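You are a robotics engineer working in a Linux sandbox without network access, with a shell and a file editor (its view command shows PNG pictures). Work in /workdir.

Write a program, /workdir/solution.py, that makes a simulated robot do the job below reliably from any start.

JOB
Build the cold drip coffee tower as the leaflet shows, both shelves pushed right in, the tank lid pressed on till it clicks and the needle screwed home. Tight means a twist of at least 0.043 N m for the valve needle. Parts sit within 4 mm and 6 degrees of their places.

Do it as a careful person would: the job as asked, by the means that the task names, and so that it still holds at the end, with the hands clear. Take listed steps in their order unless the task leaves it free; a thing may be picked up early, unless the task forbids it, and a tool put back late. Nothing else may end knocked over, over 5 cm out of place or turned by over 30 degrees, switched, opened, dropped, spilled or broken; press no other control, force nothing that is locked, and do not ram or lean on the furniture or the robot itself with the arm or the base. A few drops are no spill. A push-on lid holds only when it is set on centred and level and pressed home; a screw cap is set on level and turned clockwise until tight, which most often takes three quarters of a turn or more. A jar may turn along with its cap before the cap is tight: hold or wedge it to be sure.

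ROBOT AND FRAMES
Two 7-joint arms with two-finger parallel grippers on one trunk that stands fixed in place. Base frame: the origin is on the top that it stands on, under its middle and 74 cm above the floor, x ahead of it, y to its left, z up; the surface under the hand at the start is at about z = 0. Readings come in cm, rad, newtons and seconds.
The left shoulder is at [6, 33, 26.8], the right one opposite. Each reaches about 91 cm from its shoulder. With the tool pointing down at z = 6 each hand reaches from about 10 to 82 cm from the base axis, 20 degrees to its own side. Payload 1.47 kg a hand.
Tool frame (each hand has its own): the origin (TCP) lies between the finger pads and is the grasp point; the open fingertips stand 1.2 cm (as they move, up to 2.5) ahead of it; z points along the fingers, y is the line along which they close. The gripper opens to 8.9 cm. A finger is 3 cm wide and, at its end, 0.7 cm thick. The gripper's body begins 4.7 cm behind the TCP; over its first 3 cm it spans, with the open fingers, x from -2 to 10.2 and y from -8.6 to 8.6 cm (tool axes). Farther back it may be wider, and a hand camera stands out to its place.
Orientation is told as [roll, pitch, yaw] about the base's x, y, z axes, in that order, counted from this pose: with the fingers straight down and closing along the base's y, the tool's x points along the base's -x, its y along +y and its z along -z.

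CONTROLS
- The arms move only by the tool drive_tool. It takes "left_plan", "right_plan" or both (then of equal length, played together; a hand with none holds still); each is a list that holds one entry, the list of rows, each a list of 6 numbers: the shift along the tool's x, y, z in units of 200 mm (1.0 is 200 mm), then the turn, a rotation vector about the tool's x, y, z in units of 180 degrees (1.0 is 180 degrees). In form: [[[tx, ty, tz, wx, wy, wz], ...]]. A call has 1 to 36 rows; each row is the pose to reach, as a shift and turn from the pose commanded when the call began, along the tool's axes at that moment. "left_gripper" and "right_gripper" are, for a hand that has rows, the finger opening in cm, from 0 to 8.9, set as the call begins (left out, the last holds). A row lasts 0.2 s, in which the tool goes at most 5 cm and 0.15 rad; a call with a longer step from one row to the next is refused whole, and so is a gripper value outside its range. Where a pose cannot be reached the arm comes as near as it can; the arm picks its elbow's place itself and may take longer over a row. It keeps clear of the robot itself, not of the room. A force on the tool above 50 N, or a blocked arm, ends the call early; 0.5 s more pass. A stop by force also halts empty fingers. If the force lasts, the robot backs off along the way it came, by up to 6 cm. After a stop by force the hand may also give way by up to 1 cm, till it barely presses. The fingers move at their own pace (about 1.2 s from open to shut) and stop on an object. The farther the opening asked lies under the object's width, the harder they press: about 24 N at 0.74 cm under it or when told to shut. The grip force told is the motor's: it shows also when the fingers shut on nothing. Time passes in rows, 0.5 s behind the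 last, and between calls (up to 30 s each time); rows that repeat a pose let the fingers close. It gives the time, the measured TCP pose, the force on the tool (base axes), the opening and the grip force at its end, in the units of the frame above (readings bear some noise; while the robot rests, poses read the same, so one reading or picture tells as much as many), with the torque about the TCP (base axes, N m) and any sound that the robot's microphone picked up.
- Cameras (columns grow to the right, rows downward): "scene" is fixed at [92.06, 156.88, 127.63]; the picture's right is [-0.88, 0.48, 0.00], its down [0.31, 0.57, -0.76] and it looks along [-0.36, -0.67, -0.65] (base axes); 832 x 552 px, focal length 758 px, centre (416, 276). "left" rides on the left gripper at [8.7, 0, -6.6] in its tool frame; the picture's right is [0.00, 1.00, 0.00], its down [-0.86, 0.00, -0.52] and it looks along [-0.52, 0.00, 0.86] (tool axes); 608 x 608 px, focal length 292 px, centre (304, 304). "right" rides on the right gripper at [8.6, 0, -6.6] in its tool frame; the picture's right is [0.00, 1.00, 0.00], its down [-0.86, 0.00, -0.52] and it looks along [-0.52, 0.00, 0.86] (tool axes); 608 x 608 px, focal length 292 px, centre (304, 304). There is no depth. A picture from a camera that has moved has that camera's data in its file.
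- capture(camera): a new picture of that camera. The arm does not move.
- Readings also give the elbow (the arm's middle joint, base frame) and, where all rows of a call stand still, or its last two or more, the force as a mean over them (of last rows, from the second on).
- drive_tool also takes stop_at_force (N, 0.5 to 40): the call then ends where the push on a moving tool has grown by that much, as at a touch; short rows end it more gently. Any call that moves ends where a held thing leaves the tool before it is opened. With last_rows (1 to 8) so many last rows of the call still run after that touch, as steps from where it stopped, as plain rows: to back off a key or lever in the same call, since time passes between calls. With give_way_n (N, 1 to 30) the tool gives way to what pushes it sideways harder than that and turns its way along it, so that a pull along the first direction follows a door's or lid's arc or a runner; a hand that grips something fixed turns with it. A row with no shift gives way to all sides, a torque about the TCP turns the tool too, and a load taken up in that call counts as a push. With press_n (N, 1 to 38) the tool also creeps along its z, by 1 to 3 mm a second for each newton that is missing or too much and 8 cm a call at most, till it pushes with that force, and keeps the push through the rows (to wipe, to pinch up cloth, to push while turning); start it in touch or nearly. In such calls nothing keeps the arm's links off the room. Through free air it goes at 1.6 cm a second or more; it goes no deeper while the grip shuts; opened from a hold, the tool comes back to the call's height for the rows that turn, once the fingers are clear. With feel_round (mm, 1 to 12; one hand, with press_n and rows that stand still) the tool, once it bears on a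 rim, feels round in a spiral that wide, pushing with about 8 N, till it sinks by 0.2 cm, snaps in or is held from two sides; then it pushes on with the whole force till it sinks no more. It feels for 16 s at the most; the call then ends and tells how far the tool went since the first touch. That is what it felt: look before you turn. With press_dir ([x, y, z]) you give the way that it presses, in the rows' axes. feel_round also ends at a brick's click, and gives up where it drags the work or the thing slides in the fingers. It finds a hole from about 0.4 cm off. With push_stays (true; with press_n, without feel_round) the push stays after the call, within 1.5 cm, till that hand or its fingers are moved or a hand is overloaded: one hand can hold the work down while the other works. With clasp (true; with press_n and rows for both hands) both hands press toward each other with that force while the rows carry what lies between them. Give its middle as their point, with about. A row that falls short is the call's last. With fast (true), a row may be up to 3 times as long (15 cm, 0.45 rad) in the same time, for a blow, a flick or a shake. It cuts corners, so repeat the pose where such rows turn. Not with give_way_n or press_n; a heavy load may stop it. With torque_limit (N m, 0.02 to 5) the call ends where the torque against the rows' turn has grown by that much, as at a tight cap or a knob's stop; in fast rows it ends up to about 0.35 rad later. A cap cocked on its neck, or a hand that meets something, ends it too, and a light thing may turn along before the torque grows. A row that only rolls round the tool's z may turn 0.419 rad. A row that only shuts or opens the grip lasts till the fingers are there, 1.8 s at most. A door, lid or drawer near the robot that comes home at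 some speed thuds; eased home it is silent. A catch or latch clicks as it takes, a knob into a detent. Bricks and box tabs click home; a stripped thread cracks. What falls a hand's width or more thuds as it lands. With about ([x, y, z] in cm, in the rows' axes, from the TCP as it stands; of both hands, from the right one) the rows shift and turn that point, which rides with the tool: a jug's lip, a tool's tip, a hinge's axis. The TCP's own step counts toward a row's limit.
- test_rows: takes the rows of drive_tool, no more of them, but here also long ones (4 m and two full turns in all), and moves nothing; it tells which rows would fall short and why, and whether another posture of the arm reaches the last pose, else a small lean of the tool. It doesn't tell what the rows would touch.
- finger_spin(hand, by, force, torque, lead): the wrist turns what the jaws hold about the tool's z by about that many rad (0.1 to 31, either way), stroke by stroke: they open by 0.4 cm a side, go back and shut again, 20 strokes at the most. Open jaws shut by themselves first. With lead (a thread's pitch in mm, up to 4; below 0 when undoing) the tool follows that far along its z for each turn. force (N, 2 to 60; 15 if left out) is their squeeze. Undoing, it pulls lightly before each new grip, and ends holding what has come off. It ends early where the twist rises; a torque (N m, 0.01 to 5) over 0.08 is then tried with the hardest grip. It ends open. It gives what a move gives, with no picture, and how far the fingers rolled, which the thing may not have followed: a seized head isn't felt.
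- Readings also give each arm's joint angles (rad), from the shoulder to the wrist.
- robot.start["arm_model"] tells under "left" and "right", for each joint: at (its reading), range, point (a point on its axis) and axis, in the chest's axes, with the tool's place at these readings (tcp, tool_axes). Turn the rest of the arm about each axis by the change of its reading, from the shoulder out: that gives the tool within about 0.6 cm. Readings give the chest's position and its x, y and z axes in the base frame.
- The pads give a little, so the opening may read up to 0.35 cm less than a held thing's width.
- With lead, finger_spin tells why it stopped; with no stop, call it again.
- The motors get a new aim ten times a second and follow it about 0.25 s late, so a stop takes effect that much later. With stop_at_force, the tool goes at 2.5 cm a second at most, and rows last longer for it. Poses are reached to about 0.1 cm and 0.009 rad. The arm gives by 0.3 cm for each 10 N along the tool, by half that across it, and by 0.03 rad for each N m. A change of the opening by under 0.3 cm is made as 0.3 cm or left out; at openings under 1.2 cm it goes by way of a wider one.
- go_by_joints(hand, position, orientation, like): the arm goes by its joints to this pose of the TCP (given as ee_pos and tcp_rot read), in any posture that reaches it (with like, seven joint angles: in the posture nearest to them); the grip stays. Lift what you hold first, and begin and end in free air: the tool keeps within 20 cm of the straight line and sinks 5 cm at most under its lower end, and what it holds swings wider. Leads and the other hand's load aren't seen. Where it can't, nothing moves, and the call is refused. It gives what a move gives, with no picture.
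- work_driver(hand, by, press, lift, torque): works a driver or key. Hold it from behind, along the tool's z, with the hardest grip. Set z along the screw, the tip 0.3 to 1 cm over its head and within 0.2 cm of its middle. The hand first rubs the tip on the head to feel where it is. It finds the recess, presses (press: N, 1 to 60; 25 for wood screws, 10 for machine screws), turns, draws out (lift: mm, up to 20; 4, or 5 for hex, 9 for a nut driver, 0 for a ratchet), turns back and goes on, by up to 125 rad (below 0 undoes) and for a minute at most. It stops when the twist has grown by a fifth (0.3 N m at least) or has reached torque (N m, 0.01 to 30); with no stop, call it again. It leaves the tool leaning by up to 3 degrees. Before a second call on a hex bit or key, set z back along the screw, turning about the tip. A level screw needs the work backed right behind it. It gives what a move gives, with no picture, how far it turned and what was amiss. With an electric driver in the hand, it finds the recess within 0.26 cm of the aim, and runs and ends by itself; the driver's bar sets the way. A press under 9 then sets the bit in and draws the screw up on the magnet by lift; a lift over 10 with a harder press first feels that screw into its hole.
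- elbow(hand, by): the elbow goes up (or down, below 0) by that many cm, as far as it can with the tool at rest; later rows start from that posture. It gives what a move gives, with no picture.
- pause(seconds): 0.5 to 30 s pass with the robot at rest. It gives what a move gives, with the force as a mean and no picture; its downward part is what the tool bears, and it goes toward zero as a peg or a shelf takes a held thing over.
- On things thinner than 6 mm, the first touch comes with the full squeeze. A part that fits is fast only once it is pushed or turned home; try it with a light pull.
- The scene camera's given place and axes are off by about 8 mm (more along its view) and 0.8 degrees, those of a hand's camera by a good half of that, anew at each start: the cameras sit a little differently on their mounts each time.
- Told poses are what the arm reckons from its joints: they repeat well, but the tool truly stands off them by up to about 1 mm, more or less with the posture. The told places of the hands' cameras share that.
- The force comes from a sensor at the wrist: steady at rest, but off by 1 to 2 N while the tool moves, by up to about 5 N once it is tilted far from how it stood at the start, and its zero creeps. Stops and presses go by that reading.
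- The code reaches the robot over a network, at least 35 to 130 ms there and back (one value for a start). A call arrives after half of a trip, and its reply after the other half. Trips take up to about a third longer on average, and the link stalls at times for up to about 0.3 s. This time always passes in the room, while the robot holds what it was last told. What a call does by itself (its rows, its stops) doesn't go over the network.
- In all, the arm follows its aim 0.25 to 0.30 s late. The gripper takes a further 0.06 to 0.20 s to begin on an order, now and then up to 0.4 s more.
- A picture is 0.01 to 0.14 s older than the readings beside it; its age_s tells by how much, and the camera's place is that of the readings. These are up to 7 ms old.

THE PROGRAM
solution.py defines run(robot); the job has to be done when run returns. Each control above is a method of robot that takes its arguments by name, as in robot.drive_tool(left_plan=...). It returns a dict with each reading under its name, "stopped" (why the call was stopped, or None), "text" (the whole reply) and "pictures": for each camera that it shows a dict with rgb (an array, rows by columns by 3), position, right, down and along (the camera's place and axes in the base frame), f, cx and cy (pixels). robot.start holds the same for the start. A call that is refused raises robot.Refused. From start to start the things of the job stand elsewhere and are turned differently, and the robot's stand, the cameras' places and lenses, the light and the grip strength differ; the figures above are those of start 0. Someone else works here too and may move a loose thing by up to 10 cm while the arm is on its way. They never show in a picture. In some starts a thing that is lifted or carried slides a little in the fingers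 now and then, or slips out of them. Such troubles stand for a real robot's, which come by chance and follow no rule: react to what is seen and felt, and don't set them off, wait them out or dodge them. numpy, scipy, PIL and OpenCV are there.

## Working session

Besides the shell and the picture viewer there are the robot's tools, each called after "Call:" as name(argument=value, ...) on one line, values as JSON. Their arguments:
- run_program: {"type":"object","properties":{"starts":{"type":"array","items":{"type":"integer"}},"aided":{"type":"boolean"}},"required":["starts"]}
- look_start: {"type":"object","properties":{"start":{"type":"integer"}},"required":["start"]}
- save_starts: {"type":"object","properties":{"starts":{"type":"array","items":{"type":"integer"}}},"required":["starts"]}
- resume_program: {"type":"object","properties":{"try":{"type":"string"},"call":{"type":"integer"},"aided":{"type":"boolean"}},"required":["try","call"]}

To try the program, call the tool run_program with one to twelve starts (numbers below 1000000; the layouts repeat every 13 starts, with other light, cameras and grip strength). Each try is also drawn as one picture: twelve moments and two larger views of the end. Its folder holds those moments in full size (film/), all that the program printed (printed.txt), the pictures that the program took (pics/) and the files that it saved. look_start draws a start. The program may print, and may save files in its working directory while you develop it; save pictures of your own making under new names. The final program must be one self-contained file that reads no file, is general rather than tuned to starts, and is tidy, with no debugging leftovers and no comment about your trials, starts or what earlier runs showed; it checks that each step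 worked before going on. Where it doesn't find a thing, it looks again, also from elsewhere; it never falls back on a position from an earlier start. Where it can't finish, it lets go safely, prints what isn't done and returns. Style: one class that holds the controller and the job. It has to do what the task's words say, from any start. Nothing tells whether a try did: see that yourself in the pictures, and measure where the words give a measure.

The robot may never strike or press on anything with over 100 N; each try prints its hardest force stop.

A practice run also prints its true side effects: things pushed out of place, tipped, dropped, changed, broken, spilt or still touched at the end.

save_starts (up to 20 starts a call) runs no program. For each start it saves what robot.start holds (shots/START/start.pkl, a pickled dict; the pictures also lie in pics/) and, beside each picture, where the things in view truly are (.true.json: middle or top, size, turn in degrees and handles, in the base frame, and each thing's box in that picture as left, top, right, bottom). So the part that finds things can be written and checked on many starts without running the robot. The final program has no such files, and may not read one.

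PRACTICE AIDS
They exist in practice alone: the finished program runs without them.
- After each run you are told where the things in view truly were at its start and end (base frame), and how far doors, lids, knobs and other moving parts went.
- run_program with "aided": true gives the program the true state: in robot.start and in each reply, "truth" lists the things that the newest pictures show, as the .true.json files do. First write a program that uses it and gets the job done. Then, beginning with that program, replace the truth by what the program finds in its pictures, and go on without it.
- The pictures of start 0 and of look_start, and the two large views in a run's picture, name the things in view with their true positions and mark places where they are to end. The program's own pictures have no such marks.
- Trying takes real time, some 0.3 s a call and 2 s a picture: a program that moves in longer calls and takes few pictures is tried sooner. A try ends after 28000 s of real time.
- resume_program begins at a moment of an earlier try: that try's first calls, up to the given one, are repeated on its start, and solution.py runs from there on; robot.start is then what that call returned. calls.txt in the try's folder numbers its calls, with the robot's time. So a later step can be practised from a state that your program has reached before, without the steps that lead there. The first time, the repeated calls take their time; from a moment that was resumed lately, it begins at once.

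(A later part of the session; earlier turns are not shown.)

Call:
run_program(starts=[89,90,92,96,99,104], aided=true)

```text
start 89: the program ran to its end; ended at 1368 s after 635 calls; force stops 0; side effects: none; picture: runs/057_start89/film.png
truly, at the start (base frame, cm): slate base middle [42.8, 25.9, 1.3], turned 28.0 degrees; slotted upright middle [21.1, 6.5, 12.8], turned 53.0 degrees; slotted shelf middle [46.0, 5.6, 0.5], turned 55.0 degrees; slotted upright middle [24.5, 10.9, 12.8], turned 53.0 degrees; slotted shelf middle [32.1, -6.4, 0.5], turned -58.0 degrees; coffee carafe middle [43.5, 54.7, 3.6], turned -103.0 degrees; funnel ring middle [55.9, 17.2, 0.9], turned 85.0 degrees; rubber collar middle [64.1, 29.1, 0.9], turned -46.0 degrees; brew glass middle [34.0, 40.6, 3.1], turned -137.0 degrees; coffee basket middle [47.4, 45.0, 2.0], turned 146.0 degrees; shower plate middle [55.4, 36.5, 1.2], turned 31.0 degrees; drip nozzle middle [58.5, 47.4, 1.2], turned -81.0 degrees; water tank middle [69.7, 57.6, 3.6], turned -50.0 degrees; tank lid middle [75.6, 52.5, 0.8], turned 133.0 degrees; valve needle middle [28.0, 35.4, 0.8], turned 77.0 degrees; leaflet middle [24.4, 65.1, 13.3], turned 55.0 degrees
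truly, at the end (base frame, cm): slate base middle [42.8, 25.9, 1.3], turned 28.0 degrees; slotted upright middle [21.1, 6.5, 12.8], turned 52.0 degrees; slotted shelf middle [46.0, 5.6, 0.5], turned 55.0 degrees; slotted upright middle [25.5, 10.4, 13.2], turned 52.0 degrees; slotted shelf middle [32.1, -6.4, 0.5], turned -58.0 degrees; coffee carafe middle [42.8, 25.9, 4.4], turned -135.0 degrees; funnel ring middle [42.8, 25.9, 8.2], turned 84.0 degrees; rubber collar middle [64.1, 29.1, 0.9], turned -46.0 degrees; brew glass middle [34.0, 40.6, 3.1], turned -137.0 degrees; coffee basket middle [47.4, 45.0, 2.0], turned 146.0 degrees; shower plate middle [55.4, 36.5, 1.2], turned 31.0 degrees; drip nozzle middle [58.5, 47.4, 1.2], turned -81.0 degrees; water tank middle [69.7, 57.6, 3.6], turned -50.0 degrees; tank lid middle [75.6, 52.5, 0.8], turned 133.0 degrees; valve needle middle [28.0, 35.4, 0.8], turned 77.0 degrees; leaflet middle [24.4, 65.1, 13.3], turned 55.0 degrees
#0 SLIPS {}
#109 INJECT first upright [24.54 10.93 7.43 y52.3 t0.0]
#110 LOST first upright [24.89 11.17 7.87 y52.3 t0.0]
#110 first upright: it slipped out of the fingers
#191 first upright: the first upright is nowhere to be seen
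#255 first upright: the first upright is nowhere to be seen
#321 first upright: the first upright is nowhere to be seen
#379 first upright: the first upright is nowhere to be seen
#440 first upright: the first upright is nowhere to be seen
#500 first upright: the first upright is nowhere to be seen
#566 first upright: the first upright is nowhere to be seen
#633 first upright: the first upright is nowhere to be seen
#633 Not finished: the first upright is not in its place. Parts not in place: first upright, second upright, lower shelf, collar, glass, basket, plate, upper shelf, nozzl
#635 DONE cpu 559 MB 349

start 90: the program ran to its end; ended at 1406 s after 661 calls; force stops 0; side effects: none; picture: runs/057_start90/film.png
truly, at the start (base frame, cm): slate base middle [38.3, 18.9, 1.3], turned -142.0 degrees; slotted upright middle [8.8, 9.6, 12.8], turned 13.0 degrees; slotted shelf middle [38.5, -4.4, 0.5], turned -40.0 degrees; slotted upright middle [14.1, 10.8, 12.8], turned 13.0 degrees; slotted shelf middle [18.7, -11.0, 0.5], turned 44.0 degrees; coffee carafe middle [52.2, 14.4, 3.6], turned 121.0 degrees; funnel ring middle [50.2, 3.4, 0.9], turned 147.0 degrees; rubber collar middle [66.3, 11.2, 0.9], turned -42.0 degrees; brew glass middle [51.0, 30.7, 3.1], turned 149.0 degrees; coffee basket middle [61.6, 20.8, 2.0], turned 138.0 degrees; shower plate middle [54.7, 43.7, 1.2], turned 173.0 degrees; drip nozzle middle [78.9, 34.0, 1.2], turned 44.0 degrees; water tank middle [62.4, 47.8, 3.6], turned 39.0 degrees; tank lid middle [71.6, 42.0, 0.8], turned -139.0 degrees; valve needle middle [25.0, 2.1, 0.8], turned -66.0 degrees; leaflet middle [29.4, 56.6, 13.3], turned 58.0 degrees
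truly, at the end (base frame, cm): slate base middle [38.3, 18.9, 1.3], turned -142.0 degrees; slotted upright middle [8.8, 10.0, 12.8], turned 8.0 degrees; slotted shelf middle [38.5, -4.4, 0.5], turned -40.0 degrees; slotted upright middle [31.4, 34.3, 3.0], turned 119.0 degrees; slotted shelf middle [18.7, -11.0, 0.5], turned 44.0 degrees; coffee carafe middle [38.3, 18.9, 4.4], turned 99.0 degrees; funnel ring middle [38.3, 18.9, 8.2], turned 155.0 degrees; rubber collar middle [66.3, 11.2, 0.9], turned -42.0 degrees; brew glass middle [51.0, 30.7, 3.1], turned 149.0 degrees; coffee basket middle [61.6, 20.8, 2.0], turned 138.0 degrees; shower plate middle [54.7, 43.7, 1.2], turned 173.0 degrees; drip nozzle middle [78.9, 34.0, 1.2], turned 44.0 degrees; water tank middle [62.4, 47.8, 3.6], turned 39.0 degrees; tank lid middle [71.6, 42.0, 0.8], turned -139.0 degrees; valve needle middle [25.0, 2.1, 0.8], turned -66.0 degrees; leaflet middle [29.4, 56.6, 13.3], turned 58.0 degrees
#0 SLIPS {}
#109 INJECT first upright [14.06 11.01 6.87 y12.8 t0.1]
#110 LOST first upright [13.97 10.44 7.37 y12.9 t0.1]
#110 first upright: it slipped out of the fingers
#163 first upright: it does not go in
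#200 !! drive_tool the left upper arm leant on something, up to 8 N / stopped in row 26 (left hand): FORCE's line, as far along as the tool go
#201 !! drive_tool the left upper arm leant on something, up to 12 N
#279 first upright: the first upright is nowhere to be seen
#346 first upright: the first upright is nowhere to be seen
#413 first upright: the first upright is nowhere to be seen
#470 first upright: the first upright is nowhere to be seen
#534 first upright: the first upright is nowhere to be seen
#592 first upright: the first upright is nowhere to be seen
#658 first upright: the first upright is nowhere to be seen
#658 Not finished: the first upright is not in its place. Parts not in place: first upright, second upright, lower shelf, collar, glass, basket, plate, upper shelf, nozzl
#661 DONE cpu 537 MB 348

start 92: the program ran to its end; ended at 415 s after 244 calls; force stops 0; side effects: none; picture: runs/057_start92/film.png
truly, at the start (base frame, cm): slate base middle [24.9, 31.5, 1.3], turned 25.0 degrees; slotted upright middle [21.5, -4.2, 12.8], turned 94.0 degrees; slotted shelf middle [37.5, 10.2, 0.5], turned 79.0 degrees; slotted upright middle [21.1, 1.3, 12.8], turned 94.0 degrees; slotted shelf middle [39.8, -12.3, 0.5], turned 145.0 degrees; coffee carafe middle [42.0, 47.2, 3.6], turned -91.0 degrees; funnel ring middle [54.2, 8.1, 0.9], turned -158.0 degrees; rubber collar middle [53.0, 56.1, 0.9], turned 90.0 degrees; brew glass middle [25.2, 47.5, 3.1], turned 45.0 degrees; coffee basket middle [50.2, 23.9, 2.0], turned -178.0 degrees; shower plate middle [50.5, 65.0, 1.2], turned -103.0 degrees; drip nozzle middle [47.2, 39.7, 1.2], turned -88.0 degrees; water tank middle [27.9, 69.9, 3.6], turned 172.0 degrees;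 tank lid middle [39.4, 64.2, 0.8], turned -151.0 degrees; valve needle middle [23.9, 17.3, 0.8], turned 4.0 degrees; parts block middle [21.1, 1.3, 2.3], turned 94.0 degrees
truly, at the end (base frame, cm): slate base middle [37.0, 30.0, 1.3], turned 25.0 degrees; slotted upright middle [28.4, 21.8, 1.9], turned -156.0 degrees; slotted shelf middle [37.6, 10.2, 0.5], turned 80.0 degrees; slotted upright middle [41.7, 32.2, 13.2], turned 25.0 degrees; slotted shelf middle [39.8, -12.3, 0.5], turned 145.0 degrees; coffee carafe middle [37.1, 30.0, 4.4], turned -126.0 degrees; funnel ring middle [37.1, 30.1, 8.2], turned -164.0 degrees; rubber collar middle [53.0, 56.1, 0.9], turned 90.0 degrees; brew glass middle [25.2, 47.5, 3.1], turned 45.0 degrees; coffee basket middle [50.2, 23.9, 2.0], turned -178.0 degrees; shower plate middle [50.5, 65.0, 1.2], turned -103.0 degrees; drip nozzle middle [47.2, 39.7, 1.2], turned -88.0 degrees; water tank middle [27.9, 69.9, 3.6], turned 172.0 degrees; tank lid middle [39.4, 64.2, 0.8], turned -151.0 degrees; valve needle middle [23.5, 17.0, 0.8], turned -58.0 degrees; leaflet middle [9.1, 66.0, 13.3], turned 90.0 degrees
#0 SLIPS {}
#189 INJECT second upright [31.70 8.01 12.18 y-172.5 t4.8]
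#190 !! drive_tool heard: thud
#190 LOST second upright [31.12 8.07 12.74 y-172.5 t4.8]
#190 second upright: it slipped out of the fingers
/workdir/dev/job.py:96: RuntimeWarning: invalid value encountered in arccos
  grasps.append((tool, 12 * np.arccos(rest[2, 2]) + abs(lean - 0.95)))
#220 second upright: there is no room for the hand
#227 second upright: there is no room for the hand
#228 second upright: there is no room for the hand
#229 second upright: there is no room for the hand
#232 second upright: there is no room for the hand
#233 second upright: there is no room for the hand
#234 second upright: there is no room for the hand
#237 second upright: there is no room for the hand
#238 second upright: there is no room for the hand
#239 second upright: there is no room for the hand
#242 second upright: there is no room for the hand
#243 second upright: there is no room for the hand
#243 Not finished: the second upright is not in its place. Parts not in place: second upright, lower shelf, collar, glass, basket, plate, upper shelf, nozzle, tank, lid, 
#244 DONE cpu 104 MB 348

start 96: the program ran to its end; ended at 412 s after 244 calls; force stops 0; side effects: none; picture: runs/057_start96/film.png
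truly, at the start (base frame, cm): slate base middle [37.0, 19.4, 1.3], turned 48.0 degrees; slotted upright middle [8.2, 7.1, 12.8], turned 15.0 degrees; slotted shelf middle [42.5, 0.4, 0.5], turned 120.0 degrees; slotted upright middle [13.5, 8.5, 12.8], turned 15.0 degrees; slotted shelf middle [25.7, -11.2, 0.5], turned -133.0 degrees; coffee carafe middle [51.1, 35.5, 3.6], turned 137.0 degrees; funnel ring middle [48.4, 12.4, 0.9], turned -51.0 degrees; rubber collar middle [22.4, 27.2, 0.9], turned 14.0 degrees; brew glass middle [60.2, 14.7, 3.1], turned 30.0 degrees; coffee basket middle [61.1, 27.8, 2.0], turned -34.0 degrees; shower plate middle [71.8, 24.5, 1.2], turned -67.0 degrees; drip nozzle middle [52.2, 24.6, 1.2], turned -46.0 degrees; water tank middle [55.7, 49.6, 3.6], turned -139.0 degrees; tank lid middle [73.6, 36.5, 0.8], turned 77.0 degrees; valve needle middle [16.6, -5.2, 0.8], turned 116.0 degrees; leaflet middle [43.2, 63.6, 13.3], turned 43.0 degrees
truly, at the end (base frame, cm): slate base middle [37.0, 19.4, 1.3], turned 48.0 degrees; slotted upright middle [33.5, 15.5, 13.2], turned 48.0 degrees; slotted shelf middle [42.5, 0.4, 0.5], turned 120.0 degrees; slotted upright middle [40.5, 23.3, 13.2], turned 48.0 degrees; slotted shelf middle [29.8, -14.9, 0.5], turned 164.0 degrees; coffee carafe middle [36.9, 19.5, 4.4], turned 125.0 degrees; funnel ring middle [37.0, 19.5, 8.2], turned -62.0 degrees; rubber collar middle [22.4, 27.2, 0.9], turned 14.0 degrees; brew glass middle [60.2, 14.7, 3.1], turned 30.0 degrees; coffee basket middle [61.1, 27.8, 2.0], turned -34.0 degrees; shower plate middle [71.8, 24.5, 1.2], turned -67.0 degrees; drip nozzle middle [52.2, 24.6, 1.2], turned -46.0 degrees; water tank middle [55.7, 49.6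, 3.6], turned -139.0 degrees; tank lid middle [73.6, 36.5, 0.8], turned 77.0 degrees; valve needle middle [16.6, -5.2, 0.8], turned 116.0 degrees; leaflet middle [43.2, 63.6, 13.3], turned 43.0 degrees
#0 SLIPS {}
#39 GO off by 5.06 from [ 0.39 -0.   -0.49  1.29 -0.17  1.66  0.59] plan [-0.61 -0.   -0.03  1.13 -0.08  1.83  0.38] got [ 0.1  -0.01 -0.73  1.13 -0.09  1.83  0.38] None
#111 INJECT first upright [17.61 6.55 8.53 y20.9 t0.9]
#112 LOST first upright [18.16 6.65 9.04 y20.9 t1.0]
#112 first upright: it slipped out of the fingers
#169 first upright: it does not go in
#242 Not finished: enough. Parts not in place: lower shelf, collar, glass, basket, plate, upper shelf, nozzle, tank, lid, needle.
#244 DONE cpu 60 MB 345

start 99: the program ran to its end; ended at 287 s after 179 calls; force stops 0; side effects: none; picture: runs/057_start99/film.png
truly, at the start (base frame, cm): slate base middle [38.4, 19.3, 1.3], turned 42.0 degrees; slotted upright middle [8.7, 7.5, 12.8], turned 10.0 degrees; slotted shelf middle [44.6, -0.9, 0.5], turned -136.0 degrees; slotted upright middle [14.1, 8.4, 12.8], turned 10.0 degrees; slotted shelf middle [28.1, -10.1, 0.5], turned 118.0 degrees; coffee carafe middle [75.9, 27.0, 3.6], turned 174.0 degrees; funnel ring middle [53.3, 15.1, 0.9], turned 168.0 degrees; rubber collar middle [45.6, 47.3, 0.9], turned 12.0 degrees; brew glass middle [62.7, 17.8, 3.1], turned -140.0 degrees; coffee basket middle [63.3, 38.8, 2.0], turned 169.0 degrees; shower plate middle [72.7, 47.2, 1.2], turned 43.0 degrees; drip nozzle middle [63.3, 54.8, 1.2], turned -154.0 degrees; water tank middle [52.7, 36.8, 3.6], turned -149.0 degrees; tank lid middle [82.2, 39.4, 0.8], turned 154.0 degrees; valve needle middle [36.8, 35.4, 0.8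], turned -25.0 degrees; leaflet middle [33.8, 58.3, 13.3], turned 44.0 degrees
truly, at the end (base frame, cm): slate base middle [38.4, 19.3, 1.3], turned 42.0 degrees; slotted upright middle [-5.3, 8.5, 1.8], turned -173.0 degrees; slotted shelf middle [44.6, -0.9, 0.5], turned -136.0 degrees; slotted upright middle [42.2, 22.8, 13.2], turned 42.0 degrees; slotted shelf middle [28.1, -10.1, 0.5], turned 118.0 degrees; coffee carafe middle [38.4, 19.3, 4.4], turned 156.0 degrees; funnel ring middle [38.4, 19.2, 8.2], turned -180.0 degrees; rubber collar middle [45.6, 47.3, 0.9], turned 12.0 degrees; brew glass middle [62.7, 17.8, 3.1], turned -140.0 degrees; coffee basket middle [63.3, 38.8, 2.0], turned 169.0 degrees; shower plate middle [72.7, 47.2, 1.2], turned 43.0 degrees; drip nozzle middle [63.3, 54.8, 1.2], turned -154.0 degrees; water tank middle [52.7, 36.8, 3.6], turned -149.0 degrees; tank lid middle [82.2, 39.4, 0.8], turned 154.0 degrees; valve needle middle [36.8, 35.4, 0.8], turned -25.0 degrees; leaflet middle [33.8, 58.3, 13.3], turned 44.0 degrees
#0 SLIPS {}
#141 INJECT second upright [9.64 5.95 9.14 y11.4 t0.1]
#142 LOST second upright [10.13 5.82 9.60 y11.4 t0.1]
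#142 second upright: it slipped out of the fingers
#156 second upright: no free posture reaches there
#162 second upright: no free posture reaches there
#163 second upright: no free posture reaches there
#164 second upright: no free posture reaches there
#167 second upright: no free posture reaches there
#168 second upright: no free posture reaches there
#169 second upright: no free posture reaches there
#172 second upright: no free posture reaches there
#173 second upright: no free posture reaches there
#174 second upright: no free posture reaches there
#177 second upright: no free posture reaches there
#178 second upright: no free posture reaches there
#178 Not finished: the second upright is not in its place. Parts not in place: second upright, lower shelf, collar, glass, basket, plate, upper shelf, nozzle, tank, lid, 
#179 DONE cpu 60 MB 368

start 104: the program ran to its end; ended at 374 s after 231 calls; force stops 0; side effects: none; picture: runs/057_start104/film.png
truly, at the start (base frame, cm): slate base middle [20.0, 25.8, 1.3], turned -92.0 degrees; slotted upright middle [28.9, 1.5, 12.8], turned 91.0 degrees; slotted shelf middle [48.6, 20.1, 0.5], turned -153.0 degrees; slotted upright middle [28.8, 7.0, 12.8], turned 91.0 degrees; slotted shelf middle [40.3, -15.5, 0.5], turned 134.0 degrees; coffee carafe middle [35.1, 24.4, 3.6], turned 93.0 degrees; funnel ring middle [33.9, 42.3, 0.9], turned -41.0 degrees; rubber collar middle [56.6, 40.7, 0.9], turned 6.0 degrees; brew glass middle [26.8, 70.4, 3.1], turned -81.0 degrees; coffee basket middle [30.4, 55.8, 2.0], turned 59.0 degrees; shower plate middle [43.4, 39.7, 1.2], turned -79.0 degrees; drip nozzle middle [46.0, 47.5, 1.2], turned 154.0 degrees; water tank middle [46.4, 72.7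, 3.6], turned 1.0 degrees; tank lid middle [49.7, 60.0, 0.8], turned -100.0 degrees; valve needle middle [11.7, 11.0, 0.8], turned -144.0 degrees; parts block middle [28.8, 7.0, 2.3], turned 91.0 degrees
truly, at the end (base frame, cm): slate base middle [34.7, 27.9, 1.3], turned -90.0 degrees; slotted upright middle [34.7, 22.8, 13.2], turned 90.0 degrees; slotted shelf middle [48.6, 20.1, 0.5], turned -153.0 degrees; slotted upright middle [34.8, 33.1, 13.2], turned 90.0 degrees; slotted shelf middle [40.3, -15.5, 0.5], turned 134.0 degrees; coffee carafe middle [34.7, 27.9, 4.4], turned 123.0 degrees; funnel ring middle [34.7, 27.9, 8.2], turned -41.0 degrees; rubber collar middle [56.6, 40.7, 0.9], turned 6.0 degrees; brew glass middle [26.8, 70.4, 3.1], turned -81.0 degrees; coffee basket middle [30.4, 55.8, 2.0], turned 59.0 degrees; shower plate middle [43.4, 39.7, 1.2], turned -79.0 degrees; drip nozzle middle [46.0, 47.5, 1.2], turned 154.0 degrees; water tank middle [46.4, 72.7, 3.6], turned 1.0 degrees; tank lid middle [49.7, 60.0, 0.8], turned -100.0 degrees; valve needle middle [11.7, 11.0, 0.8], turned -144.0 degrees; leaflet middle [3.4, 63.4, 13.3], turned 97.0 degrees
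#0 SLIPS {}
#176 INJECT first upright [28.70 6.96 5.74 y91.1 t0.1]
#177 LOST first upright [29.02 7.33 6.27 y91.1 t0.0]
#177 first upright: it slipped out of the fingers
#228 Not finished: enough. Parts not in place: lower shelf, collar, glass, basket, plate, upper shelf, nozzle, tank, lid, needle.
#231 DONE cpu 46 MB 333
```

```bash
cd /workdir; grep -A400 "INJECT" runs/057_start90/log.txt | sed -n '4,200p' | awk '!/recognise/' | cut -c1-165 | head -36; echo; grep -A400 "INJECT" runs/057_start89/log.txt | grep -E "aloft|TRUE" | head -3 | cut -c1-165; grep -A400 "INJECT" runs/057_start96/log.txt | sed -n '4,200p' | awk '!/recognise/' | cut -c1-165 | head -24
```

```text
#118 aloft first upright 0.59 [14.20 11.86 2.01 y11.1 t0.0]
#118 hunted first upright [14.20 11.86 2.01 y11.1 t0.0]
#118    TRUE upright [8.8, 9.6] z[0.6, 25.1] y13.0 t0 | upright [13.8, 13.1] z[0.9, 26.1] y13.0 t12
#122 refit first upright 0.53 [-0.14  0.48 -0.36] [14.05 12.34 1.65 y8.3 t0.0]
#125 grip first upright 1.2 28.0 [-0.02 -0.01 -0.01]
#133    TRUE upright [8.6, 10.0] z[0.6, 25.1] y7.0 t0 | upright [41.8, 22.7] z[4.8, 30.0] y38.0 t12
#133 hold first upright 0.62 [-0.18 -0.06 -0.  ] [-0.77  0.34 -0.48]
#133 hold first upright 0.54 [-0.31 -0.04 -0.  ] [-0.7  -0.23 -0.28]
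#133    belief [42.02 22.05 5.57 y38.8 t0.7]
#133 refit base 0.91 [-0.01  0.08  0.  ] [38.25 18.93 0.00 y38.4 t0.0]
#140 lowered (0, 0) 1.76 [-0.6 -0.2  0.8]
#143 lowered (1, 0) 1.78 [-0.6  0.   0.8]
#146 lowered (-1, 0) 1.73 [-0.7  0.1  0.7]
#149 lowered (0, 1) 1.76 [-0.6  0.   0.8]
#152 lowered (0, -1) 1.75 [-0.4  0.1  0.8]
#155 lowered (2, 0) 1.80 [-0.5  0.1  0.5]
#158 lowered (-2, 0) 1.72 [-0.4  0.1  0.9]
#162 felt 0.51
#163 first upright: it does not go in
#171    TRUE upright [8.6, 10.0] z[0.6, 25.1] y7.0 t0 | upright [14.0, 11.5] z[7.3, 32.5] y12.0 t11
#171 hold first upright 0.66 [-0.11  0.01 -0.  ] [ 0.03  0.61 -0.48]
#171 hold first upright 0.68 [-0.18 -0.   -0.  ] [-0.06 -0.66 -0.34]
#171    belief [14.22 10.69 7.46 y13.3 t0.7]
#171 refit block 0.39 [0. 0. 0.] [14.12 10.80 0.00 y12.7 t0.0]
#178 lowered (0, 0) 1.21 [-1.2  0.4  0.8]
#181 lowered (1, 0) 1.24 [-1.1  0.3  0.7]
#184 lowered (-1, 0) 1.19 [-0.7  0.3  0.7]
#187 lowered (0, 1) 1.21 [-0.2  0.3  0.7]
#190 lowered (0, -1) 1.25 [-0.2  0.3  0.9]
#193 lowered (2, 0) 1.28 [-0.7  0.1  0.7]
#196 lowered (-2, 0) 1.18 [-0.5  0.3  0.8]
#200 !! drive_tool the left upper arm leant on something, up to 8 N / stopped in row 26 (left hand): FORCE's line, as far along as the tool go
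#200 felt -0.08
#201 !! drive_tool the left upper arm leant on something, up to 12 N
#215 refit first upright 0.33 [-0.48  0.14  0.  ] [41.27 40.06 0.00 y118.2 t0.0]
#224 hunted block [14.22 10.86 0.00 y8.0 t0.0]

#117 aloft first upright 0.55 [26.50 9.80 2.32 y52.2 t0.0]
#117    TRUE upright [21.1, 6.5] z[0.6, 25.1] y52.0 t0 | upright [25.5, 10.4] z[0.7, 25.7] y52.0 t6
#130    TRUE block [24.4, 10.9] z[0.0, 4.5] y53.0 t0
#118 aloft first upright 0.55 None
#123 hunted first upright [26.09 -7.53 0.69 y-75.5 t83.8]
#123    TRUE upright [8.2, 7.1] z[0.6, 25.1] y16.0 t0 | upright [33.0, 2.5] z[-0.2, 4.5] y-68.0 t84
#127 refit first upright 0.53 [-0.22  0.1   0.  ] [25.88 -7.43 0.69 y-76.0 t83.8]
#130 grip first upright 6.04 27.2 [-0.05  0.05 -0.06]
#139    TRUE upright [8.2, 7.1] z[0.6, 25.1] y16.0 t0 | upright [40.6, 23.4] z[5.6, 30.2] y51.0 t0
#139 hold first upright 0.44 [ 0.04 -0.02 -0.16] [ 0.68 -0.37 -0.24]
#139 hold first upright 0.46 [ 0.02 -0.   -0.26] [ 0.61  0.24 -0.1 ]
#139    belief [40.67 23.54 5.65 y48.7 t0.5]
#139 refit base 0.97 [-0.    0.04  0.  ] [37.03 19.47 0.00 y48.1 t0.0]
#146 lowered (0, 0) 1.51 [-0.5 -0.9  0.4]
#149 lowered (1, 0) 1.51 [-0.2  0.1  0.6]
#152 lowered (-1, 0) 1.69 [-0.6  0.   0.4]
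#155 lowered (0, 1) 1.51 [-0.6 -0.1  0.7]
#158 lowered (0, -1) 1.50 [-0.2 -0.5  0.6]
#161 lowered (2, 0) 1.49 [-0.1  0.1  0.5]
#164 lowered (-2, 0) 1.70 [-0.4 -0.1  0.2]
#168 felt 0.00
#169 first upright: it does not go in
#174    TRUE upright [8.2, 7.1] z[0.6, 25.1] y16.0 t0 | upright [13.7, 8.7] z[7.5, 32.0] y17.0 t0
#174 hold first upright 0.57 [-0.02 -0.02 -0.08] [ 0.73  0.11 -0.34]
#174 hold first upright 0.58 [-0.02 -0.02 -0.08] [ 0.73  0.11 -0.34]
#174    belief [13.77 8.62 7.45 y16.5 t0.1]
#174 refit block 0.38 [-0.  0.  0.] [13.64 8.60 0.00 y15.7 t0.0]
```

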